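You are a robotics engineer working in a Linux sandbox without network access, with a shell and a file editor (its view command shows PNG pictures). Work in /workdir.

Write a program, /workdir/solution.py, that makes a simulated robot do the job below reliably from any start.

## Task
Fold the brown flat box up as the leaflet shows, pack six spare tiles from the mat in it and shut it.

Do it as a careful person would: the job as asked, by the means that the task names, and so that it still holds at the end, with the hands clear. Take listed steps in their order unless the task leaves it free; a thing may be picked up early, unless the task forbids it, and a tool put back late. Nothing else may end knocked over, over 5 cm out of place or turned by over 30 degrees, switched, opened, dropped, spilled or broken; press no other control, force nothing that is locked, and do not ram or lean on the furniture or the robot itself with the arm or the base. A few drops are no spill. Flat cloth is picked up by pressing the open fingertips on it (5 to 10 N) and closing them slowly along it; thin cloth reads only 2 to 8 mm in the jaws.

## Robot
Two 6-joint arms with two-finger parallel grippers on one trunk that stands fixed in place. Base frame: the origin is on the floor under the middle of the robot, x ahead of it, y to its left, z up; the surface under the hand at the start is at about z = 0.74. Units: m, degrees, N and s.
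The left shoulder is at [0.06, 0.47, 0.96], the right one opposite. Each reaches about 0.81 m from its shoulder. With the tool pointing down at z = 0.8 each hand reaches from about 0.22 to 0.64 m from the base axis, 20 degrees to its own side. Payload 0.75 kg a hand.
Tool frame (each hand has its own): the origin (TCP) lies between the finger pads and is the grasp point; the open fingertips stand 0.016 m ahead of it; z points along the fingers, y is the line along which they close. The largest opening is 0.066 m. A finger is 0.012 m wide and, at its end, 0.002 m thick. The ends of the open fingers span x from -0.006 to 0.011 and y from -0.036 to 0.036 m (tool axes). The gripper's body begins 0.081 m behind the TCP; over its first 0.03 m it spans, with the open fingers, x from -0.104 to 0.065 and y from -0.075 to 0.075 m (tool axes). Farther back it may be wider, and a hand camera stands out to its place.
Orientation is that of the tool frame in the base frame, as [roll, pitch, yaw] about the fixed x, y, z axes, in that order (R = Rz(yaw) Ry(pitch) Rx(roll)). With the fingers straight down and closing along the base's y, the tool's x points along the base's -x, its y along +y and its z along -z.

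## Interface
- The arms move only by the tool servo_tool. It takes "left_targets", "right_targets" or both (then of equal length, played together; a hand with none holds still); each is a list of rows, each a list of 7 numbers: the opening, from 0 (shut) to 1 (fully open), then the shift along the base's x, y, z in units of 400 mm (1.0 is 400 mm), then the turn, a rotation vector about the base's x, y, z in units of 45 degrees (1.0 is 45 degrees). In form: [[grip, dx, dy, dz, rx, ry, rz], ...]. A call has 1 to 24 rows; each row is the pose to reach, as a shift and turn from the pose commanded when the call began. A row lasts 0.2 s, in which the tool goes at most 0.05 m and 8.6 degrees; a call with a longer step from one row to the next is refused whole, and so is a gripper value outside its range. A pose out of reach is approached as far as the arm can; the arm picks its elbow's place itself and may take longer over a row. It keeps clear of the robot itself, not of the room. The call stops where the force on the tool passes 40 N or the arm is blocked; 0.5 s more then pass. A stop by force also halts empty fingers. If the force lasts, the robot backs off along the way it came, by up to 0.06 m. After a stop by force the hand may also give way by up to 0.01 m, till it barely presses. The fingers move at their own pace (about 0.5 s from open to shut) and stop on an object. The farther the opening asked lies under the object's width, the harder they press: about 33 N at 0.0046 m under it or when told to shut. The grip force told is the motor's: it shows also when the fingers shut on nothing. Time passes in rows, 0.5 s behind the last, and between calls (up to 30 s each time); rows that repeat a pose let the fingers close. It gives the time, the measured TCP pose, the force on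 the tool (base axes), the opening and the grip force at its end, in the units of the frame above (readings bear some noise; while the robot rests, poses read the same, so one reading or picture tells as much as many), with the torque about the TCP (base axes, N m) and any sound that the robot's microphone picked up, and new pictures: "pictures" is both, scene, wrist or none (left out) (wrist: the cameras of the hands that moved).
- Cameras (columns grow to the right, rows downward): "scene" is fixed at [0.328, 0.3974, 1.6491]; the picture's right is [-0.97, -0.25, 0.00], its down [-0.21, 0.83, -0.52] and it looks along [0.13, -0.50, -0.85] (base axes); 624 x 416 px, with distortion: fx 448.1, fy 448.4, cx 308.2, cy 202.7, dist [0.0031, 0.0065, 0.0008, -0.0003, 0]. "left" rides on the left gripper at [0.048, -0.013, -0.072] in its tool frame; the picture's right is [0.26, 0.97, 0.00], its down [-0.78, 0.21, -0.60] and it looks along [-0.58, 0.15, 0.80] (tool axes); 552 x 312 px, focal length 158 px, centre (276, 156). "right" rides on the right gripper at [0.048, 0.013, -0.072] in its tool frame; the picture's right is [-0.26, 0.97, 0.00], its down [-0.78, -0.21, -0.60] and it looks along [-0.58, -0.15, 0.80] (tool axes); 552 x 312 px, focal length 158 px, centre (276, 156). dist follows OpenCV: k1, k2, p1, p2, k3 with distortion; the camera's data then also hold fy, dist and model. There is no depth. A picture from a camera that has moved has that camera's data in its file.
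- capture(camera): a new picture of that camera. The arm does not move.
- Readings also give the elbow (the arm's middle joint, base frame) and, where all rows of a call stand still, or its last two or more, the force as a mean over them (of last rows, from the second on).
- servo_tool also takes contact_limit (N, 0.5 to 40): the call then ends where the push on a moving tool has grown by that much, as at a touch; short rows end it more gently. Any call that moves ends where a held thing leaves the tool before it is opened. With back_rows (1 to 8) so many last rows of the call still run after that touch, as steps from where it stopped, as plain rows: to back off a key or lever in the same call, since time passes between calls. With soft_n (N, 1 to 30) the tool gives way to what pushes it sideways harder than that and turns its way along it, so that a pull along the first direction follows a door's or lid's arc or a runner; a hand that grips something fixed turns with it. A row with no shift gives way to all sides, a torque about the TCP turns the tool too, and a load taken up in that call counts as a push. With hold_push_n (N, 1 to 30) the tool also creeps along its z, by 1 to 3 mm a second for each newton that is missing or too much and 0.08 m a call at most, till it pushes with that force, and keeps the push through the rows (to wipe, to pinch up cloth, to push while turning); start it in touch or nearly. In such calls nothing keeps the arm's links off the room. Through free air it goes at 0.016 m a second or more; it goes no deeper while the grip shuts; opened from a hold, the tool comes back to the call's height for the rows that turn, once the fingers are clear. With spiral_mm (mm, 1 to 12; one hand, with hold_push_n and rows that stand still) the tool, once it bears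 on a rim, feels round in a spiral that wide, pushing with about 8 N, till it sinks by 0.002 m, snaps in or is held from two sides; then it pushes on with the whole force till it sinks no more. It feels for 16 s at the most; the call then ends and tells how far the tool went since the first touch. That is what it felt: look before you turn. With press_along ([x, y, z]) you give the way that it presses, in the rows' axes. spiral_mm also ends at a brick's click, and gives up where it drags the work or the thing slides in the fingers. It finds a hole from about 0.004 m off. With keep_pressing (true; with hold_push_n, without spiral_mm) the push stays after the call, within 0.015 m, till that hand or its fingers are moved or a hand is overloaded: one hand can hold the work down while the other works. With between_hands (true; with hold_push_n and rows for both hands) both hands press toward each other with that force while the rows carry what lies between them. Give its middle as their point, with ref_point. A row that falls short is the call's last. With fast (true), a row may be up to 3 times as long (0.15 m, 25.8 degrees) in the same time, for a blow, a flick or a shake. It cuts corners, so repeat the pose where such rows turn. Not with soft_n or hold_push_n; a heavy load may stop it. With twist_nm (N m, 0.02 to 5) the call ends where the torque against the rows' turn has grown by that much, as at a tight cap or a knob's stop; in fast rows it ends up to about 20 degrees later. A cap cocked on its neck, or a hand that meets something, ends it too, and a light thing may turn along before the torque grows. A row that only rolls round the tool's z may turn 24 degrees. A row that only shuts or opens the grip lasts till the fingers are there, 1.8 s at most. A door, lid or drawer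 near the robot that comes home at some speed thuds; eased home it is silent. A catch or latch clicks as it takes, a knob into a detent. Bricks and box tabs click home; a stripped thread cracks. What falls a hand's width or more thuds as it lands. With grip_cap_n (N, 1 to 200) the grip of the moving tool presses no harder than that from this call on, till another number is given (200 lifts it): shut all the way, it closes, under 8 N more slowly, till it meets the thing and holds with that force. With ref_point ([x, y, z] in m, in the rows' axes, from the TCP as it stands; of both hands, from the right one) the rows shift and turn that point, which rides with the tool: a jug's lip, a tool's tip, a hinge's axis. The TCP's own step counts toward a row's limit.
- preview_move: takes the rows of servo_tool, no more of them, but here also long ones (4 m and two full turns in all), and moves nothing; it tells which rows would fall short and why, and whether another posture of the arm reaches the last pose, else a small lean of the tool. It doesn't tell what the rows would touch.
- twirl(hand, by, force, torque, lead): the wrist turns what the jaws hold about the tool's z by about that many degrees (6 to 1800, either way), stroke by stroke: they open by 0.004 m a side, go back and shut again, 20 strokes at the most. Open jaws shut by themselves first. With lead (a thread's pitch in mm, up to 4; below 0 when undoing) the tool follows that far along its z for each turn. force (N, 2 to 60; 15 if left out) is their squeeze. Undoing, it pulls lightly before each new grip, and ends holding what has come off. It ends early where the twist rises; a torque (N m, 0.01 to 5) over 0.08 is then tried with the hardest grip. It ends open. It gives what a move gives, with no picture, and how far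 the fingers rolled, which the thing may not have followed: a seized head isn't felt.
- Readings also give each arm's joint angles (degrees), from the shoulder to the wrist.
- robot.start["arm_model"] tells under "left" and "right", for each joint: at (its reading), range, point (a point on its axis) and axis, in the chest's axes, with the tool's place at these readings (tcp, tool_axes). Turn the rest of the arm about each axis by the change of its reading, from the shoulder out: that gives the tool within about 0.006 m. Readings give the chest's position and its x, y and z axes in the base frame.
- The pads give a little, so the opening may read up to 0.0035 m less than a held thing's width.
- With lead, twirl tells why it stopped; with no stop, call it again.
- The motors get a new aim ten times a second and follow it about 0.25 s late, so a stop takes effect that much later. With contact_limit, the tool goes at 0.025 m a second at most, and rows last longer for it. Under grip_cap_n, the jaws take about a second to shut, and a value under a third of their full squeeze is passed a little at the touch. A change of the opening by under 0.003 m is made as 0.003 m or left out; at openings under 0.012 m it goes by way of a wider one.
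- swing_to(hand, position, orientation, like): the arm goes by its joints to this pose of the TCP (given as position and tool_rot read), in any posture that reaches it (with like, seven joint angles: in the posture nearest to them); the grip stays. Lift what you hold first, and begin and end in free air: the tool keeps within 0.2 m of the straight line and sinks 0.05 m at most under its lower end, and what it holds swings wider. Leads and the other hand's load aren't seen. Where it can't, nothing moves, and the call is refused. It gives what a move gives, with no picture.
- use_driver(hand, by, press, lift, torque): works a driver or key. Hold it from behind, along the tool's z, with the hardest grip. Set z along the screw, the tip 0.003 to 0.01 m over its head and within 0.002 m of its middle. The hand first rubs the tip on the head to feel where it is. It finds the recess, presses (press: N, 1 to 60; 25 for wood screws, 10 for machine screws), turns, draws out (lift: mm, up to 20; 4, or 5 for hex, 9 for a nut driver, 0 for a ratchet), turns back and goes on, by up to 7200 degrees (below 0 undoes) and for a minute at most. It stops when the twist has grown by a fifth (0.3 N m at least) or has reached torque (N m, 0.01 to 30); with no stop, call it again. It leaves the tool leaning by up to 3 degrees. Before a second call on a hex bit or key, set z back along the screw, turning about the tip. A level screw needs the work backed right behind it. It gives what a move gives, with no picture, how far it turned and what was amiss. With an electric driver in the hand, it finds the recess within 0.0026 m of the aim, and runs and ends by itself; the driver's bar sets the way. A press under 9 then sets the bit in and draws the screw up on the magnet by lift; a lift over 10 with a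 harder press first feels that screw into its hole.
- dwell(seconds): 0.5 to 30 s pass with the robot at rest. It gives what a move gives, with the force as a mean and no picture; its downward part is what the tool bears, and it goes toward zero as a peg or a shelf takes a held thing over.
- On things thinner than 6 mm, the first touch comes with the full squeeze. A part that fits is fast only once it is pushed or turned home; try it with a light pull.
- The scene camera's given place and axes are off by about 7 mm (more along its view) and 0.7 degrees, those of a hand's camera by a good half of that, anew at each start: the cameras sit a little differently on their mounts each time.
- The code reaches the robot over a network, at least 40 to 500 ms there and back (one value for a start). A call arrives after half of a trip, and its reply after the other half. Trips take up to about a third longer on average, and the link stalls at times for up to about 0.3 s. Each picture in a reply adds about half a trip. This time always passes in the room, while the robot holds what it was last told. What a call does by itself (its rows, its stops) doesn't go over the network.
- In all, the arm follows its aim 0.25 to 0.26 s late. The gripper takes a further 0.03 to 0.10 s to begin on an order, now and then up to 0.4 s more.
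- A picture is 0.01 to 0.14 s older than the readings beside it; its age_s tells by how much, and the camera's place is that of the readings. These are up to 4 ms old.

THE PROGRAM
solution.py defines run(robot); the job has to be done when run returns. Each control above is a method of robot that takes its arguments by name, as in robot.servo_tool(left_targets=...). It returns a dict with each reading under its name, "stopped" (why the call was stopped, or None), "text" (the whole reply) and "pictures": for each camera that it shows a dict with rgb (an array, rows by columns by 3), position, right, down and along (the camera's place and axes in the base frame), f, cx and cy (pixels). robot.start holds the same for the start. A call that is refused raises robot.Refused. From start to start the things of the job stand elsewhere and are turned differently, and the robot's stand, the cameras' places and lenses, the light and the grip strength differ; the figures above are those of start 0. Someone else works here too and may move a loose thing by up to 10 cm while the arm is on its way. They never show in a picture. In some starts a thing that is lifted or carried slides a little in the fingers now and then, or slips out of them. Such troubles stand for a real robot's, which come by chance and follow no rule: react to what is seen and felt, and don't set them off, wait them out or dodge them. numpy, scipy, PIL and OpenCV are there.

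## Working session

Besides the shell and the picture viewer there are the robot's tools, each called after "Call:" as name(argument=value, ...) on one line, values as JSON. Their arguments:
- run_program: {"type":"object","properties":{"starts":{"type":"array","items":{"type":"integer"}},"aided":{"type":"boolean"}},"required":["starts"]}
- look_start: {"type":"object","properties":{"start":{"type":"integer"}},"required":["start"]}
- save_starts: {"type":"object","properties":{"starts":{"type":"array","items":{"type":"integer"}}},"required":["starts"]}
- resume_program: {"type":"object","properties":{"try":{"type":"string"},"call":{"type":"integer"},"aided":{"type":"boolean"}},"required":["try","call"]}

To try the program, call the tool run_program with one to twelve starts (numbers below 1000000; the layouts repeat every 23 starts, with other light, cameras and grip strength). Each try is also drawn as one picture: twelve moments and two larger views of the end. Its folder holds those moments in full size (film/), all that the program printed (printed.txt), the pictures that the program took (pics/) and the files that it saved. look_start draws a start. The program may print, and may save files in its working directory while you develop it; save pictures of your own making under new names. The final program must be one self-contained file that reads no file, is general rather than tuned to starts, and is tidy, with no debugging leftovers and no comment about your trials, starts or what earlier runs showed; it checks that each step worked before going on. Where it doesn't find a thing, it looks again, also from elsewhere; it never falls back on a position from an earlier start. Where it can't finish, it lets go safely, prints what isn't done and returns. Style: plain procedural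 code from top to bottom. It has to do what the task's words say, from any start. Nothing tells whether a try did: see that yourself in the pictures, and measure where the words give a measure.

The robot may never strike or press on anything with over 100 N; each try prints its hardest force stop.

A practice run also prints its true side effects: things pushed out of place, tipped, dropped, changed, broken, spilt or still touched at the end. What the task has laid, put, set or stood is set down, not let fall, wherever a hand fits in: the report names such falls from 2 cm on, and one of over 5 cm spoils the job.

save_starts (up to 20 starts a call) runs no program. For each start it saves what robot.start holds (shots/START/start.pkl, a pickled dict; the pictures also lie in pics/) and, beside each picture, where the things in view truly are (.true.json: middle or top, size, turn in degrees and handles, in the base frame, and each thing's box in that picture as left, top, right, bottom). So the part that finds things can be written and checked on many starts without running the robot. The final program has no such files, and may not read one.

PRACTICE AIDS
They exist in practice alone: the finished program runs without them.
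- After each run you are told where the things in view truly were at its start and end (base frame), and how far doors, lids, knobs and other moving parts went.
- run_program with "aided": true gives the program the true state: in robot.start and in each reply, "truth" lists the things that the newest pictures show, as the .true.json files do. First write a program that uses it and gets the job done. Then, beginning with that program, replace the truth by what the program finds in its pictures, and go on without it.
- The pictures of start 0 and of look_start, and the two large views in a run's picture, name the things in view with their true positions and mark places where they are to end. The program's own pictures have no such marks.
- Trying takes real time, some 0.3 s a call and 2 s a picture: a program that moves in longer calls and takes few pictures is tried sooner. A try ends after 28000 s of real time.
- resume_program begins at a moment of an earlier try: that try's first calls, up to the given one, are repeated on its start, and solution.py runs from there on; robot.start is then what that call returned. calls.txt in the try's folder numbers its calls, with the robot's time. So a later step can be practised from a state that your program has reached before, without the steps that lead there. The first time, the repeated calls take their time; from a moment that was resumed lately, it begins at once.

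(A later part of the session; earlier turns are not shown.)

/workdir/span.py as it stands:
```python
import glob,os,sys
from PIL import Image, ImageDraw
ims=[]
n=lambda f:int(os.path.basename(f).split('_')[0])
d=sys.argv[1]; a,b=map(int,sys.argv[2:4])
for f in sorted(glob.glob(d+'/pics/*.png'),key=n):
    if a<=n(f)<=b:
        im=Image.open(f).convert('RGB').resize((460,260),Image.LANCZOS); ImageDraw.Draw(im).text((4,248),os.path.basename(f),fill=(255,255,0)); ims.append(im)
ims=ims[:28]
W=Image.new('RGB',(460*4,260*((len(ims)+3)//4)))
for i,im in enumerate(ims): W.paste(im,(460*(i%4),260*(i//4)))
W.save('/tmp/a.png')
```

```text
truly, at the start (base frame, m): brown flat box middle [0.433, -0.313, 0.741], turned -142.0 degrees; spare tile middle [0.366, 0.091, 0.757], turned 16.0 degrees; brown flat box inside top [0.434, -0.314, 0.743], turned -142.0 degrees; spare tile middle [0.386, 0.008, 0.757], turned 18.0 degrees; spare tile middle [0.468, 0.028, 0.757], turned 8.0 degrees; spare tile middle [0.428, 0.193, 0.757], turned 9.0 degrees; spare tile middle [0.346, 0.174, 0.757], turned 11.0 degrees; spare tile middle [0.448, 0.111, 0.757], turned 21.0 degrees; mat middle [0.407, 0.101, 0.744], turned 14.0 degrees; brown flat box wall top middle [0.359, -0.218, 0.741], turned to -0.0 degrees (shut 90.0, open 0.0); brown flat box front wall middle [0.374, -0.237, 0.741], turned to -0.0 degrees (shut 90.0, open 0.0); brown flat box inner wall middle [0.344, -0.199, 0.741], turned to 0.0 degrees (shut 90.0, open 0.0); brown flat box right front ear middle [0.276, -0.312, 0.741], turned to -0.0 degrees (shut 90.0, open 0.0); brown flat box left front ear middle [0.47, -0.16, 0.741], turned to -0.0 degrees (shut 90.0, open 0.0); brown flat box right side middle [0.336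, -0.389, 0.741], turned to 0.0 degrees (shut 90.0, open 0.0); brown flat box left side middle [0.53, -0.237, 0.741], turned to 0.0 degrees (shut 90.0, open 0.0)
truly, at the end (base frame, m): brown flat box inside top [0.351, -0.166, 0.743], turned -144.0 degrees; brown flat box right lid wing middle [0.272, -0.225, 0.765], turned to 87.4 degrees (shut 90.0, open 0.0); brown flat box right side middle [0.267, -0.225, 0.763], turned to 89.4 degrees (shut 90.0, open 0.0); brown flat box back wall middle [0.393, -0.224, 0.763], turned to 90.3 degrees (shut 90.0, open 0.0); brown flat box lid middle [0.352, -0.169, 0.781], turned to 92.4 degrees (shut 90.0, open 0.0); mat middle [0.407, 0.097, 0.744], turned 15.0 degrees; brown flat box wall top middle [0.308, -0.107, 0.785], turned to 90.4 degrees (shut 90.0, open 0.0); brown flat box lid flap middle [0.312, -0.113, 0.761], turned to 87.8 degrees (shut 90.0, open 0.0); brown flat box inner wall middle [0.31, -0.111, 0.763], turned to 88.7 degrees (shut 90.0, open 0.0); brown flat box front wall middle [0.306, -0.105, 0.763], turned to 89.3 degrees (shut 90.0, open 0.0); brown flat box left side middle [0.432, -0.105, 0.763], turned to 89.4 degrees (shut 90.0, open 0.0)
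truly, parts that move: brown flat box wall top turns from 90 (shut) to 0 (open) degrees: -0 at the start, -0.1 to 106.3 on the way, 90.4 at the end; brown flat box front wall turns from 90 (shut) to 0 (open) degrees: -0 at the start, -0.8 to 92 on the way, 89.3 at the end; brown flat box inner wall turns from 90 (shut) to 0 (open) degrees: 0 at the start, -4.1 to 108.6 on the way, 88.7 at the end; brown flat box right front ear turns from 90 (shut) to 0 (open) degrees: -0 at the start, -9.8 to 157.6 on the way, 89.5 at the end; brown flat box left front ear turns from 90 (shut) to 0 (open) degrees: -0 at the start, -11.4 to 156.5 on the way, 89.5 at the end; brown flat box right side turns from 90 (shut) to 0 (open) degrees: 0 at the start, 0 to 139.3 on the way, 89.4 at the end; brown flat box left side turns from 90 (shut) to 0 (open) degrees: 0 at the start, 0 to 139.9 on the way, 89.4 at the end; brown flat box back wall turns from 90 (shut) to 0 (open) degrees: -0 at the start, -0.4 to 90.6 on the way, 90.3 at the end

start 239: the program ran to its end; ended at 1697 s after 997 calls; force stops 0; side effects: none; picture: runs/103_start239/film.png
truly, at the start (base frame, m): brown flat box middle [0.426, -0.254, 0.741], turned 145.0 degrees; spare tile middle [0.383, 0.162, 0.757], turned -45.0 degrees; brown flat box inside top [0.425, -0.255, 0.743], turned 145.0 degrees; spare tile middle [0.441, 0.101, 0.757], turned -40.0 degrees; spare tile middle [0.321, 0.104, 0.757], turned -43.0 degrees; spare tile middle [0.503, 0.16, 0.757], turned -52.0 degrees; spare tile middle [0.445, 0.221, 0.757], turned -50.0 degrees; spare tile middle [0.379, 0.043, 0.757], turned -53.0 degrees; mat middle [0.412, 0.132, 0.744], turned -47.0 degrees; brown flat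 box right front ear middle [0.381, -0.103, 0.741], turned to -0.0 degrees (shut 90.0, open 0.0); brown flat box right side middle [0.325, -0.183, 0.741], turned to 0.0 degrees (shut 90.0, open 0.0); brown flat box front wall middle [0.481, -0.175, 0.741], turned to -0.0 degrees (shut 90.0, open 0.0); brown flat box wall top middle [0.495, -0.154, 0.741], turned to -0.0 degrees (shut 90.0, open 0.0); brown flat box right back ear middle [0.271, -0.262, 0.741], turned to 0.0 degrees (shut 90.0, open 0.0); brown flat box inner wall middle [0.509, -0.134, 0.741], turned to 0.0 degrees (shut 90.0, open 0.0); brown flat box back wall middle [0.372, -0.332, 0.741], turned to -0.0 degrees (shut 90.0, open 0.0)
truly, at the end (base frame, m): brown flat box inside top [0.352, -0.168, 0.743], turned -142.0 degrees; brown flat box right lid wing middle [0.276, -0.23, 0.765], turned to 87.5 degrees (shut 90.0, open 0.0); brown flat box right side middle [0.271, -0.23, 0.763], turned to 89.5 degrees (shut 90.0, open 0.0); brown flat box back wall middle [0.397, -0.226, 0.763], turned to 89.1 degrees (shut 90.0, open 0.0); brown flat box lid middle [0.354, -0.171, 0.781], turned to 93.6 degrees (shut 90.0, open 0.0); mat middle [0.412, 0.131, 0.744], turned -47.0 degrees; brown flat box wall top middle [0.307, -0.111, 0.785], turned to 90.2 degrees (shut 90.0, open 0.0); brown flat box lid flap middle [0.312, -0.117, 0.761], turned to 86.3 degrees (shut 90.0, open 0.0); brown flat box inner wall middle [0.309, -0.114, 0.763], turned to 88.9 degrees (shut 90.0, open 0.0); brown flat box front wall middle [0.305, -0.108, 0.763], turned to 89.3 degrees (shut 90.0, open 0.0); brown flat box left side middle [0.431, -0.104, 0.763], turned to 89.9 degrees (shut 90.0, open 0.0)
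truly, parts that move: brown flat box right front ear turns from 90 (shut) to 0 (open) degrees: -0 at the start, -15.4 to 157.3 on the way, 89.5 at the end; brown flat box right side turns from 90 (shut) to 0 (open) degrees: 0 at the start, 0 to 141.8 on the way, 89.5 at the end; brown flat box front wall turns from 90 (shut) to 0 (open) degrees: -0 at the start, -1.1 to 92.2 on the way, 89.3 at the end; brown flat box wall top turns from 90 (shut) to 0 (open) degrees: -0 at the start, -0.2 to 104.3 on the way, 90.2 at the end; brown flat box right back ear turns from 90 (shut) to 0 (open) degrees: 0 at the start, -15.4 to 158.7 on the way, 89.5 at the end; brown flat box inner wall turns from 90 (shut) to 0 (open) degrees: 0 at the start, -5.4 to 109.3 on the way, 88.9 at the end; brown flat box back wall turns from 90 (shut) to 0 (open) degrees: -0 at the start, -0.6 to 90.6 on the way, 89.1 at the end; brown flat box lid turns from 90 (shut) to 0 (open) degrees: 0 at the start, -0.1 to 93.6 on the way, 93.6 at the end

start 240: the program ran to its end; ended at 1883 s after 1014 calls; force stops 0; side effects: none; picture: runs/103_start240/film.png
truly, at the start (base frame, m): brown flat box middle [0.47, -0.132, 0.741], turned 179.0 degrees; spare tile middle [0.404, 0.101, 0.757], turned -165.0 degrees; brown flat box inside top [0.47, -0.134, 0.743], turned 179.0 degrees; spare tile middle [0.375, 0.18, 0.757], turned -153.0 degrees; spare tile middle [0.424, 0.289, 0.757], turned -156.0 degrees; spare tile middle [0.453, 0.21, 0.757], turned -158.0 degrees; spare tile middle [0.483, 0.13, 0.757], turned -163.0 degrees; spare tile middle [0.345, 0.26, 0.757], turned -166.0 degrees; mat middle [0.414, 0.195, 0.744], turned -160.0 degrees; brown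 flat box right front ear middle [0.348, -0.033, 0.741], turned to -0.0 degrees (shut 90.0, open 0.0); brown flat box right side middle [0.347, -0.131, 0.741], turned to 0.0 degrees (shut 90.0, open 0.0); brown flat box right back ear middle [0.346, -0.226, 0.741], turned to 0.0 degrees (shut 90.0, open 0.0); brown flat box front wall middle [0.471, -0.037, 0.741], turned to -0.0 degrees (shut 90.0, open 0.0); brown flat box wall top middle [0.472, -0.012, 0.741], turned to -0.0 degrees (shut 90.0, open 0.0); brown flat box inner wall middle [0.472, 0.013, 0.741], turned to 0.0 degrees (shut 90.0, open 0.0); brown flat box back wall middle [0.469, -0.228, 0.741], turned to -0.0 degrees (shut 90.0, open 0.0)
truly, at the end (base frame, m): brown flat box inside top [0.338, -0.164, 0.743], turned -143.0 degrees; brown flat box right lid wing middle [0.261, -0.224, 0.765], turned to 87.5 degrees (shut 90.0, open 0.0); brown flat box right side middle [0.256, -0.224, 0.763], turned to 89.4 degrees (shut 90.0, open 0.0); mat middle [0.414, 0.195, 0.744], turned -160.0 degrees; brown flat box back wall middle [0.382, -0.222, 0.763], turned to 90.1 degrees (shut 90.0, open 0.0); brown flat box lid middle [0.34, -0.167, 0.781], turned to 92.6 degrees (shut 90.0, open 0.0); brown flat box wall top middle [0.294, -0.106, 0.785], turned to 86.0 degrees (shut 90.0, open 0.0); brown flat box lid flap middle [0.299, -0.112, 0.761], turned to 87.6 degrees (shut 90.0, open 0.0); brown flat box inner wall middle [0.296, -0.109, 0.764], turned to 93.0 degrees (shut 90.0, open 0.0); brown flat box front wall middle [0.292, -0.104, 0.763], turned to 89.3 degrees (shut 90.0, open 0.0); brown flat box left side middle [0.418, -0.102, 0.763], turned to 89.4 degrees (shut 90.0, open 0.0); orange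 work t-shirt middle [0.562, -0.718, 0.784], its own corners (two of the hem, then the upper outer ends) [[0.57, -0.812, 0.743], [0.544, -0.708, 0.742], [0.691, -0.799, 0.752], [0.503, -0.787, 0.741]], the middle of its top edge [0.594, -0.608, 0.745], 12% lying open
truly, parts that move: brown flat box right front ear turns from 90 (shut) to 0 (open) degrees: -0 at the start, -15.3 to 158.6 on the way, 89.5 at the end; brown flat box right side turns from 90 (shut) to 0 (open) degrees: 0 at the start, 0 to 141.8 on the way, 89.4 at the end; brown flat box right back ear turns from 90 (shut) to 0 (open) degrees: 0 at the start, -15.3 to 157.5 on the way, 89.6 at the end; brown flat box front wall turns from 90 (shut) to 0 (open) degrees: -0 at the start, -2.2 to 89.9 on the way, 89.3 at the end; brown flat box wall top turns from 90 (shut) to 0 (open) degrees: -0 at the start, -0.2 to 107.6 on the way, 86 at the end; brown flat box inner wall turns from 90 (shut) to 0 (open) degrees: 0 at the start, -4.1 to 109 on the way, 93 at the end; brown flat box back wall turns from 90 (shut) to 0 (open) degrees: -0 at the start, -0.6 to 90.6 on the way, 90.1 at the end; brown flat box right lid wing turns from 90 (shut) to 0 (open) degrees: 0 at the start, 0 to 127.7 on the way, 87.5 at the end

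start 241: the program ran to its end; ended at 1781 s after 1068 calls; force stops 0; side effects: none; picture: runs/103_start241/film.png
truly, at the start (base frame, m): brown flat box middle [0.465, -0.266, 0.741], turned -123.0 degrees; spare tile middle [0.468, 0.177, 0.757], turned -39.0 degrees; brown flat box inside top [0.466, -0.267, 0.743], turned -123.0 degrees; spare tile middle [0.421, 0.107, 0.757], turned -27.0 degrees; spare tile middle [0.374, 0.036, 0.757], turned -40.0 degrees; spare tile middle [0.304, 0.083, 0.757], turned -30.0 degrees; spare tile middle [0.399, 0.224, 0.757], turned -37.0 degrees; spare tile middle [0.351, 0.153, 0.757], turned -32.0 degrees; mat middle [0.386, 0.13, 0.744], turned -34.0 degrees; brown flat box inner wall middle [0.343, -0.188, 0.741], turned to 0.0 degrees (shut 90.0, open 0.0); brown flat box left front ear middle [0.449, -0.11, 0.741], turned to -0.0 degrees (shut 90.0, open 0.0); brown flat box wall top middle [0.363, -0.201, 0.741], turned to -0.0 degrees (shut 90.0, open 0.0); brown flat box front wall middle [0.384, -0.215, 0.741], turned to -0.0 degrees (shut 90.0, open 0.0); brown flat box left side middle [0.531, -0.163, 0.741], turned to 0.0 degrees (shut 90.0, open 0.0); brown flat box right front ear middle [0.316, -0.317, 0.741], turned to -0.0 degrees (shut 90.0, open 0.0); brown flat box right side middle [0.398, -0.37, 0.741], turned to 0.0 degrees (shut 90.0, open 0.0)
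truly, at the end (base frame, m): brown flat box inside top [0.343, -0.167, 0.743], turned -143.0 degrees; brown flat box right back ear middle [0.323, -0.269, 0.763], turned to 89.4 degrees (shut 90.0, open 0.0); brown flat box right lid wing middle [0.266, -0.228, 0.765], turned to 87.5 degrees (shut 90.0, open 0.0); brown flat box right side middle [0.261, -0.227, 0.763], turned to 89.5 degrees (shut 90.0, open 0.0); brown flat box back wall middle [0.387, -0.226, 0.763], turned to 88.3 degrees (shut 90.0, open 0.0); mat middle [0.386, 0.13, 0.744], turned -34.0 degrees; brown flat box lid middle [0.346, -0.171, 0.781], turned to 94.5 degrees (shut 90.0, open 0.0); brown flat box wall top middle [0.299, -0.109, 0.785], turned to 86.3 degrees (shut 90.0, open 0.0); brown flat box lid flap middle [0.304, -0.115, 0.761], turned to 85.3 degrees (shut 90.0, open 0.0); brown flat box inner wall middle [0.302, -0.112, 0.764], turned to 92.7 degrees (shut 90.0, open 0.0); brown flat box left side middle [0.423, -0.105, 0.763], turned to 89.7 degrees (shut 90.0, open 0.0)
truly, parts that move: brown flat box inner wall turns from 90 (shut) to 0 (open) degrees: 0 at the start, -4.6 to 108.5 on the way, 92.7 at the end; brown flat box left front ear turns from 90 (shut) to 0 (open) degrees: -0 at the start, -7.6 to 156.3 on the way, 89.5 at the end; brown flat box wall top turns from 90 (shut) to 0 (open) degrees: -0 at the start, -0.2 to 107.2 on the way, 86.3 at the end; brown flat box front wall turns from 90 (shut) to 0 (open) degrees: -0 at the start, -2.2 to 91.9 on the way, 89.3 at the end; brown flat box left side turns from 90 (shut) to 0 (open) degrees: 0 at the start, 0 to 138.2 on the way, 89.7 at the end; brown flat box right front ear turns from 90 (shut) to 0 (open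) degrees: -0 at the start, -18.3 to 156.9 on the way, 89.5 at the end; brown flat box right side turns from 90 (shut) to 0 (open) degrees: 0 at the start, 0 to 142.9 on the way, 89.5 at the end; brown flat box right back ear turns from 90 (shut) to 0 (open) degrees: 0 at the start, -18.2 to 158.3 on the way, 89.4 at the end

start 242: the program ran to its end; ended at 1540 s after 960 calls; force stops 0; side effects: none; picture: runs/103_start242/film.png
truly, at the start (base frame, m): brown flat box middle [0.406, -0.203, 0.741], turned -130.0 degrees; spare tile middle [0.325, 0.159, 0.757], turned -80.0 degrees; brown flat box inside top [0.408, -0.204, 0.743], turned -130.0 degrees; spare tile middle [0.494, 0.175, 0.757], turned -87.0 degrees; spare tile middle [0.333, 0.075, 0.757], turned -90.0 degrees; spare tile middle [0.418, 0.083, 0.757], turned -77.0 degrees; spare tile middle [0.41, 0.167, 0.757], turned -82.0 degrees; spare tile middle [0.502, 0.092, 0.757], turned -89.0 degrees; brown flat box wall top middle [0.314, -0.125, 0.741], turned to -0.0 degrees (shut 90.0, open 0.0); brown flat box front wall middle [0.333, -0.141, 0.741], turned to -0.0 degrees (shut 90.0, open 0.0); brown flat box inner wall middle [0.295, -0.11, 0.741], turned to 0.0 degrees (shut 90.0, open 0.0); brown flat box left front ear middle [0.41, -0.046, 0.741], turned to -0.0 degrees (shut 90.0, open 0.0); brown flat box right front ear middle [0.252, -0.234, 0.741], turned to -0.0 degrees (shut 90.0, open 0.0); mat middle [0.414, 0.125, 0.744], turned -84.0 degrees; brown flat box left side middle [0.485, -0.109, 0.741], turned to 0.0 degrees (shut 90.0, open 0.0); brown flat box right side middle [0.327, -0.297, 0.741], turned to 0.0 degrees (shut 90.0, open 0.0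)
truly, at the end (base frame, m): brown flat box middle [0.301, -0.162, 0.741], turned -149.0 degrees; spare tile middle [0.248, -0.178, 0.752], turned -148.0 degrees; brown flat box inside top [0.302, -0.164, 0.743], turned -149.0 degrees; spare tile middle [0.257, -0.016, 0.749], turned -153.0 degrees; spare tile middle [0.41, 0.167, 0.757], turned -82.0 degrees; spare tile middle [0.418, 0.083, 0.757], turned -77.0 degrees; spare tile middle [0.502, 0.092, 0.757], turned -89.0 degrees; spare tile middle [0.494, 0.175, 0.757], turned -87.0 degrees; brown flat box right lid wing middle [0.312, -0.377, 0.757], turned to 67.9 degrees (shut 90.0, open 0.0); brown flat box right back ear middle [0.274, -0.265, 0.763], turned to 82.9 degrees (shut 90.0, open 0.0); brown flat box lid flap middle [0.437, -0.385, 0.758], turned to 69.2 degrees (shut 90.0, open 0.0); brown flat box lid middle [0.398, -0.321, 0.742], turned to -0.0 degrees (shut 90.0, open 0.0); brown flat box back wall middle [0.351, -0.244, 0.742], turned to 0.0 degrees (shut 90.0, open 0.0); brown flat box right side middle [0.214, -0.215, 0.763], turned to 89.1 degrees (shut 90.0, open 0.0); mat middle [0.414, 0.125, 0.744], turned -84.0 degrees; brown flat box left lid wing middle [0.49, -0.269, 0.755], turned to 59.4 degrees (shut 90.0, open 0.0)
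truly, parts that move: brown flat box wall top turns from 90 (shut) to 0 (open) degrees: -0 at the start, -0.2 to 108.4 on the way, 90.3 at the end; brown flat box front wall turns from 90 (shut) to 0 (open) degrees: -0 at the start, -1.1 to 89.9 on the way, 89.3 at the end; brown flat box inner wall turns from 90 (shut) to 0 (open) degrees: 0 at the start, -4.6 to 108.2 on the way, 88.7 at the end; brown flat box left front ear turns from 90 (shut) to 0 (open) degrees: -0 at the start, -8.7 to 158.1 on the way, 89.5 at the end; brown flat box right front ear turns from 90 (shut) to 0 (open) degrees: -0 at the start, -14.8 to 159.7 on the way, 89.5 at the end; brown flat box left side turns from 90 (shut) to 0 (open) degrees: 0 at the start, 0 to 138.9 on the way, 89.1 at the end; brown flat box right side turns from 90 (shut) to 0 (open) degrees: 0 at the start, 0 to 141.7 on the way, 89.1 at the end; brown flat box right back ear turns from 90 (shut) to 0 (open) degrees: 0 at the start, -14.7 to 159 on the way, 82.9 at the end
Not done: packing the tiles, shutting the lid (a move was cut short: out of reach).

start 255: the program ran to its end; ended at 1812 s after 1126 calls; force stops 5, the hardest at 46 N; side effects: none; picture: runs/103_start255/film.png
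truly, at the start (base frame, m): brown flat box middle [0.391, -0.255, 0.741], turned -108.0 degrees; spare tile middle [0.404, 0.017, 0.757], turned 145.0 degrees; brown flat box inside top [0.393, -0.256, 0.743], turned -108.0 degrees; spare tile middle [0.333, 0.062, 0.757], turned 143.0 degrees; spare tile middle [0.379, 0.134, 0.757], turned 155.0 degrees; spare tile middle [0.45, 0.088, 0.757], turned 150.0 degrees; spare tile middle [0.495, 0.16, 0.757], turned 152.0 degrees; spare tile middle [0.424, 0.205, 0.757], turned 142.0 degrees; mat middle [0.414, 0.111, 0.744], turned 148.0 degrees; brown flat box front wall middle [0.3, -0.225, 0.741], turned to -0.0 degrees (shut 90.0, open 0.0); brown flat box left side middle [0.43, -0.138, 0.741], turned to 0.0 degrees (shut 90.0, open 0.0); brown flat box wall top middle [0.277, -0.217, 0.741], turned to -0.0 degrees (shut 90.0, open 0.0); brown flat box left front ear middle [0.337, -0.108, 0.741], turned to -0.0 degrees (shut 90.0, open 0.0); brown flat box inner wall middle [0.253, -0.209, 0.741], turned to -0.0 degrees (shut 90.0, open 0.0); brown flat box back wall middle [0.482, -0.285, 0.741], turned to -0.0 degrees (shut 90.0, open 0.0); brown flat box left back ear middle [0.52, -0.168, 0.741], turned to 0.0 degrees (shut 90.0, open 0.0)
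truly, at the end (base frame, m): brown flat box inside top [0.355, -0.17, 0.743], turned -142.0 degrees; brown flat box right lid wing middle [0.28, -0.233, 0.765], turned to 87.5 degrees (shut 90.0, open 0.0); brown flat box right side middle [0.275, -0.232, 0.763], turned to 89.7 degrees (shut 90.0, open 0.0); brown flat box back wall middle [0.401, -0.227, 0.763], turned to 88.2 degrees (shut 90.0, open 0.0); brown flat box lid middle [0.358, -0.174, 0.781], turned to 94.6 degrees (shut 90.0, open 0.0); mat middle [0.414, 0.111, 0.744], turned 148.0 degrees; brown flat box wall top middle [0.31, -0.113, 0.784], turned to 94.5 degrees (shut 90.0, open 0.0); brown flat box lid flap middle [0.315, -0.119, 0.761], turned to 85.2 degrees (shut 90.0, open 0.0); brown flat box inner wall middle [0.312, -0.116, 0.763], turned to 84.6 degrees (shut 90.0, open 0.0); brown flat box front wall middle [0.308, -0.11, 0.763], turned to 89.4 degrees (shut 90.0, open 0.0); brown flat box left side middle [0.434, -0.105, 0.763], turned to 89.7 degrees (shut 90.0, open 0.0)
truly, parts that move: brown flat box front wall turns from 90 (shut) to 0 (open) degrees: -0 at the start, -1.6 to 92.3 on the way, 89.4 at the end; brown flat box left side turns from 90 (shut) to 0 (open) degrees: 0 at the start, 0 to 140.4 on the way, 89.7 at the end; brown flat box wall top turns from 90 (shut) to 0 (open) degrees: -0 at the start, -0.1 to 105.6 on the way, 94.5 at the end; brown flat box left front ear turns from 90 (shut) to 0 (open) degrees: -0 at the start, -12.4 to 154.8 on the way, 89.5 at the end; brown flat box inner wall turns from 90 (shut) to 0 (open) degrees: -0 at the start, -4.6 to 108.1 on the way, 84.6 at the end; brown flat box back wall turns from 90 (shut) to 0 (open) degrees: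 -0 at the start, -0.6 to 90.6 on the way, 88.2 at the end; brown flat box left back ear turns from 90 (shut) to 0 (open) degrees: 0 at the start, -12.3 to 155 on the way, 89.4 at the end; brown flat box right side turns from 90 (shut) to 0 (open) degrees: 0 at the start, 0 to 141.7 on the way, 89.7 at the end

start 256: the program ran to its end; ended at 2088 s after 1047 calls; force stops 0; side effects: none; picture: runs/103_start256/film.png
truly, at the start (base frame, m): brown flat box middle [0.39, -0.268, 0.741], turned -178.0 degrees; spare tile middle [0.467, 0.156, 0.757], turned -43.0 degrees; brown flat box inside top [0.39, -0.27, 0.743], turned -178.0 degrees; spare tile middle [0.296, 0.075, 0.757], turned -34.0 degrees; spare tile middle [0.414, 0.089, 0.757], turned -31.0 degrees; spare tile middle [0.362, 0.023, 0.757], turned -44.0 degrees; spare tile middle [0.348, 0.141, 0.757], turned -36.0 degrees; spare tile middle [0.401, 0.208, 0.757], turned -41.0 degrees; mat middle [0.381, 0.115, 0.744], turned -38.0 degrees; brown flat box front wall middle [0.386, -0.173, 0.741], turned to -0.0 degrees (shut 90.0, open 0.0); brown flat box wall top middle [0.385, -0.148, 0.741], turned to -0.0 degrees (shut 90.0, open 0.0); brown flat box inner wall middle [0.384, -0.123, 0.741], turned to 0.0 degrees (shut 90.0, open 0.0); brown flat box right front ear middle [0.263, -0.176, 0.741], turned to -0.0 degrees (shut 90.0, open 0.0); brown flat box right side middle [0.267, -0.274, 0.741], turned to 0.0 degrees (shut 90.0, open 0.0); brown flat box back wall middle [0.394, -0.364, 0.741], turned to -0.0 degrees (shut 90.0, open 0.0); brown flat box left front ear middle [0.509, -0.165, 0.741], turned to -0.0 degrees (shut 90.0, open 0.0)
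truly, at the end (base frame, m): brown flat box inside top [0.347, -0.163, 0.743], turned -141.0 degrees; brown flat box right lid wing middle [0.272, -0.225, 0.765], turned to 87.5 degrees (shut 90.0, open 0.0); brown flat box right side middle [0.267, -0.225, 0.763], turned to 89.4 degrees (shut 90.0, open 0.0); brown flat box back wall middle [0.392, -0.22, 0.763], turned to 90.3 degrees (shut 90.0, open 0.0); brown flat box lid middle [0.349, -0.165, 0.781], turned to 92.4 degrees (shut 90.0, open 0.0); mat middle [0.382, 0.115, 0.744], turned -38.0 degrees; brown flat box wall top middle [0.302, -0.106, 0.784], turned to 91.5 degrees (shut 90.0, open 0.0); brown flat box lid flap middle [0.306, -0.112, 0.761], turned to 87.8 degrees (shut 90.0, open 0.0); brown flat box inner wall middle [0.304, -0.109, 0.763], turned to 87.6 degrees (shut 90.0, open 0.0); brown flat box front wall middle [0.3, -0.104, 0.763], turned to 89.3 degrees (shut 90.0, open 0.0); brown flat box left side middle [0.426, -0.098, 0.763], turned to 89.4 degrees (shut 90.0, open 0.0)
truly, parts that move: brown flat box front wall turns from 90 (shut) to 0 (open) degrees: -0 at the start, -1.1 to 91.5 on the way, 89.3 at the end; brown flat box wall top turns from 90 (shut) to 0 (open) degrees: -0 at the start, -0.1 to 107.3 on the way, 91.5 at the end; brown flat box inner wall turns from 90 (shut) to 0 (open) degrees: 0 at the start, -5.5 to 108.1 on the way, 87.6 at the end; brown flat box right front ear turns from 90 (shut) to 0 (open) degrees: -0 at the start, -19.8 to 159.1 on the way, 89.5 at the end; brown flat box right side turns from 90 (shut) to 0 (open) degrees: 0 at the start, 0 to 143.3 on the way, 89.4 at the end; brown flat box back wall turns from 90 (shut) to 0 (open) degrees: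 -0 at the start, -0.5 to 90.6 on the way, 90.3 at the end; brown flat box left front ear turns from 90 (shut) to 0 (open) degrees: -0 at the start, -6.9 to 156.7 on the way, 89.5 at the end; brown flat box right back ear turns from 90 (shut) to 0 (open) degrees: 0 at the start, -19.8 to 157.7 on the way, 89.7 at the end

start 278: the program ran to its end; ended at 1666 s after 1004 calls; force stops 1, the hardest at 40 N; side effects: none; picture: runs/103_start278/film.png
truly, at the start (base frame, m): brown flat box middle [0.391, -0.255, 0.741], turned -108.0 degrees; spare tile middle [0.404, 0.017, 0.757], turned 145.0 degrees; brown flat box inside top [0.393, -0.256, 0.743], turned -108.0 degrees; spare tile middle [0.333, 0.062, 0.757], turned 143.0 degrees; spare tile middle [0.379, 0.134, 0.757], turned 155.0 degrees; spare tile middle [0.45, 0.088, 0.757], turned 150.0 degrees; spare tile middle [0.495, 0.16, 0.757], turned 152.0 degrees; spare tile middle [0.424, 0.205, 0.757], turned 142.0 degrees; mat middle [0.414, 0.111, 0.744], turned 148.0 degrees; brown flat box left front ear middle [0.337, -0.108, 0.741], turned to -0.0 degrees (shut 90.0, open 0.0); brown flat box front wall middle [0.3, -0.225, 0.741], turned to -0.0 degrees (shut 90.0, open 0.0); brown flat box wall top middle [0.277, -0.217, 0.741], turned to -0.0 degrees (shut 90.0, open 0.0); brown flat box left side middle [0.43, -0.138, 0.741], turned to 0.0 degrees (shut 90.0, open 0.0); brown flat box inner wall middle [0.253, -0.209, 0.741], turned to -0.0 degrees (shut 90.0, open 0.0); brown flat box left back ear middle [0.52, -0.168, 0.741], turned to 0.0 degrees (shut 90.0, open 0.0); brown flat box back wall middle [0.482, -0.285, 0.741], turned to -0.0 degrees (shut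 90.0, open 0.0)
truly, at the end (base frame, m): brown flat box inside top [0.354, -0.172, 0.743], turned -141.0 degrees; brown flat box right lid wing middle [0.278, -0.234, 0.765], turned to 87.4 degrees (shut 90.0, open 0.0); brown flat box right side middle [0.273, -0.234, 0.763], turned to 89.4 degrees (shut 90.0, open 0.0); brown flat box back wall middle [0.399, -0.228, 0.763], turned to 90.0 degrees (shut 90.0, open 0.0); brown flat box lid middle [0.356, -0.174, 0.781], turned to 92.7 degrees (shut 90.0, open 0.0); mat middle [0.414, 0.111, 0.744], turned 148.0 degrees; brown flat box wall top middle [0.308, -0.115, 0.785], turned to 90.3 degrees (shut 90.0, open 0.0); brown flat box lid flap middle [0.313, -0.121, 0.761], turned to 87.4 degrees (shut 90.0, open 0.0); brown flat box inner wall middle [0.311, -0.118, 0.763], turned to 88.8 degrees (shut 90.0, open 0.0); brown flat box front wall middle [0.306, -0.112, 0.763], turned to 89.3 degrees (shut 90.0, open 0.0); brown flat box left side middle [0.432, -0.107, 0.763], turned to 89.4 degrees (shut 90.0, open 0.0)
truly, parts that move: brown flat box left front ear turns from 90 (shut) to 0 (open) degrees: -0 at the start, -7 to 157 on the way, 89.5 at the end; brown flat box front wall turns from 90 (shut) to 0 (open) degrees: -0 at the start, -0.6 to 89.8 on the way, 89.3 at the end; brown flat box wall top turns from 90 (shut) to 0 (open) degrees: -0 at the start, -0.2 to 108 on the way, 90.3 at the end; brown flat box left side turns from 90 (shut) to 0 (open) degrees: 0 at the start, 0 to 139.5 on the way, 89.4 at the end; brown flat box inner wall turns from 90 (shut) to 0 (open) degrees: -0 at the start, -4.5 to 106.1 on the way, 88.8 at the end; brown flat box left back ear turns from 90 (shut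) to 0 (open) degrees: 0 at the start, -7 to 156.8 on the way, 89.6 at the end; brown flat box back wall turns from 90 (shut) to 0 (open) degrees: -0 at the start, -0.4 to 90.6 on the way, 90 at the end; brown flat box right side turns from 90 (shut) to 0 (open) degrees: 0 at the start, 0 to 140.5 on the way, 89.4 at the end

start 279: the program ran to its end; ended at 1892 s after 1050 calls; force stops 0; side effects: none; picture: runs/103_start279/film.png
truly, at the start (base frame, m): brown flat box middle [0.39, -0.268, 0.741], turned -178.0 degrees; spare tile middle [0.467, 0.156, 0.757], turned -43.0 degrees; brown flat box inside top [0.39, -0.27, 0.743], turned -178.0 degrees; spare tile middle [0.296, 0.074, 0.757], turned -34.0 degrees; spare tile middle [0.415, 0.089, 0.757], turned -31.0 degrees; spare tile middle [0.362, 0.023, 0.757], turned -44.0 degrees; spare tile middle [0.349, 0.141, 0.757], turned -36.0 degrees; spare tile middle [0.401, 0.208, 0.757], turned -41.0 degrees; brown flat box front wall middle [0.386, -0.173, 0.741], turned to -0.0 degrees (shut 90.0, open 0.0); brown flat box wall top middle [0.385, -0.148, 0.741], turned to -0.0 degrees (shut 90.0, open 0.0); brown flat box inner wall middle [0.384, -0.124, 0.741], turned to 0.0 degrees (shut 90.0, open 0.0); brown flat box right front ear middle [0.263, -0.176, 0.741], turned to -0.0 degrees (shut 90.0, open 0.0); mat middle [0.382, 0.115, 0.744], turned -38.0 degrees; brown flat box left front ear middle [0.508, -0.165, 0.741], turned to -0.0 degrees (shut 90.0, open 0.0); brown flat box right side middle [0.267, -0.274, 0.741], turned to 0.0 degrees (shut 90.0, open 0.0); brown flat box left side middle [0.513, -0.263, 0.741], turned to 0.0 degrees (shut 90.0, open 0.0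)
truly, at the end (base frame, m): brown flat box inside top [0.354, -0.171, 0.743], turned -142.0 degrees; brown flat box right lid wing middle [0.278, -0.232, 0.765], turned to 87.5 degrees (shut 90.0, open 0.0); brown flat box right side middle [0.273, -0.232, 0.763], turned to 89.5 degrees (shut 90.0, open 0.0); brown flat box back wall middle [0.399, -0.228, 0.763], turned to 89.7 degrees (shut 90.0, open 0.0); brown flat box lid middle [0.356, -0.174, 0.781], turned to 93.0 degrees (shut 90.0, open 0.0); mat middle [0.381, 0.115, 0.744], turned -38.0 degrees; brown flat box wall top middle [0.31, -0.113, 0.784], turned to 93.2 degrees (shut 90.0, open 0.0); brown flat box lid flap middle [0.314, -0.119, 0.761], turned to 87.1 degrees (shut 90.0, open 0.0); brown flat box inner wall middle [0.312, -0.116, 0.763], turned to 85.9 degrees (shut 90.0, open 0.0); brown flat box front wall middle [0.308, -0.111, 0.763], turned to 89.3 degrees (shut 90.0, open 0.0); brown flat box left side middle [0.433, -0.107, 0.763], turned to 89.5 degrees (shut 90.0, open 0.0)
truly, parts that move: brown flat box front wall turns from 90 (shut) to 0 (open) degrees: -0 at the start, -4.6 to 90.6 on the way, 89.3 at the end; brown flat box wall top turns from 90 (shut) to 0 (open) degrees: -0 at the start, -0.2 to 112.1 on the way, 93.2 at the end; brown flat box inner wall turns from 90 (shut) to 0 (open) degrees: 0 at the start, -4.4 to 108 on the way, 85.9 at the end; brown flat box right front ear turns from 90 (shut) to 0 (open) degrees: -0 at the start, -5.8 to 158.6 on the way, 89.5 at the end; brown flat box left front ear turns from 90 (shut) to 0 (open) degrees: -0 at the start, -4.6 to 157.6 on the way, 89.5 at the end; brown flat box right side turns from 90 (shut) to 0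 (open) degrees: 0 at the start, 0 to 143.8 on the way, 89.5 at the end; brown flat box left side turns from 90 (shut) to 0 (open) degrees: 0 at the start, 0 to 138.2 on the way, 89.5 at the end; brown flat box back wall turns from 90 (shut) to 0 (open) degrees: -0 at the start, -0.6 to 90.6 on the way, 89.7 at the end
```

```bash
cd /workdir; ls runs/103_start242/pics/*.png | xargs -n1 basename | sort -n | tail -60 | tr '\n' ' '; python3 span.py runs/103_start242 760 1100; tail -5 runs/103_start242/calls.txt
```

```text
717_right.png 721_right.png 727_right.png 731_right.png 732_right.png 738_left.png 739_left.png 742_left.png 760_right.png 776_right.png 777_right.png 789_right.png 790_right.png 800_right.png 801_right.png 809_right.png 810_right.png 820_right.png 821_right.png 832_right.png 833_right.png 843_right.png 844_right.png 855_right.png 856_right.png 866_right.png 867_right.png 877_right.png 878_right.png 882_left.png 883_left.png 887_left.png 907_right.png 919_scene.png 923_right.png 924_right.png 926_right.png 933_scene.png 935_right.png 936_right.png 940_right.png 947_scene.png 951_right.png 952_right.png 956_right.png 963_scene.png 967_right.png 968_right.png 971_right.png 980_scene.png 983_right.png 984_right.png 992_scene.png 996_right.png 997_right.png 1000_right.png 1007_scene.png 1011_right.png 1012_right.png 1015_right.png 956 1533.6 s servo_tool
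957 1534.5 s servo_tool
958 1538.4 s servo_tool
959 1539.2 s servo_tool
960 1540.0 s servo_tool
```

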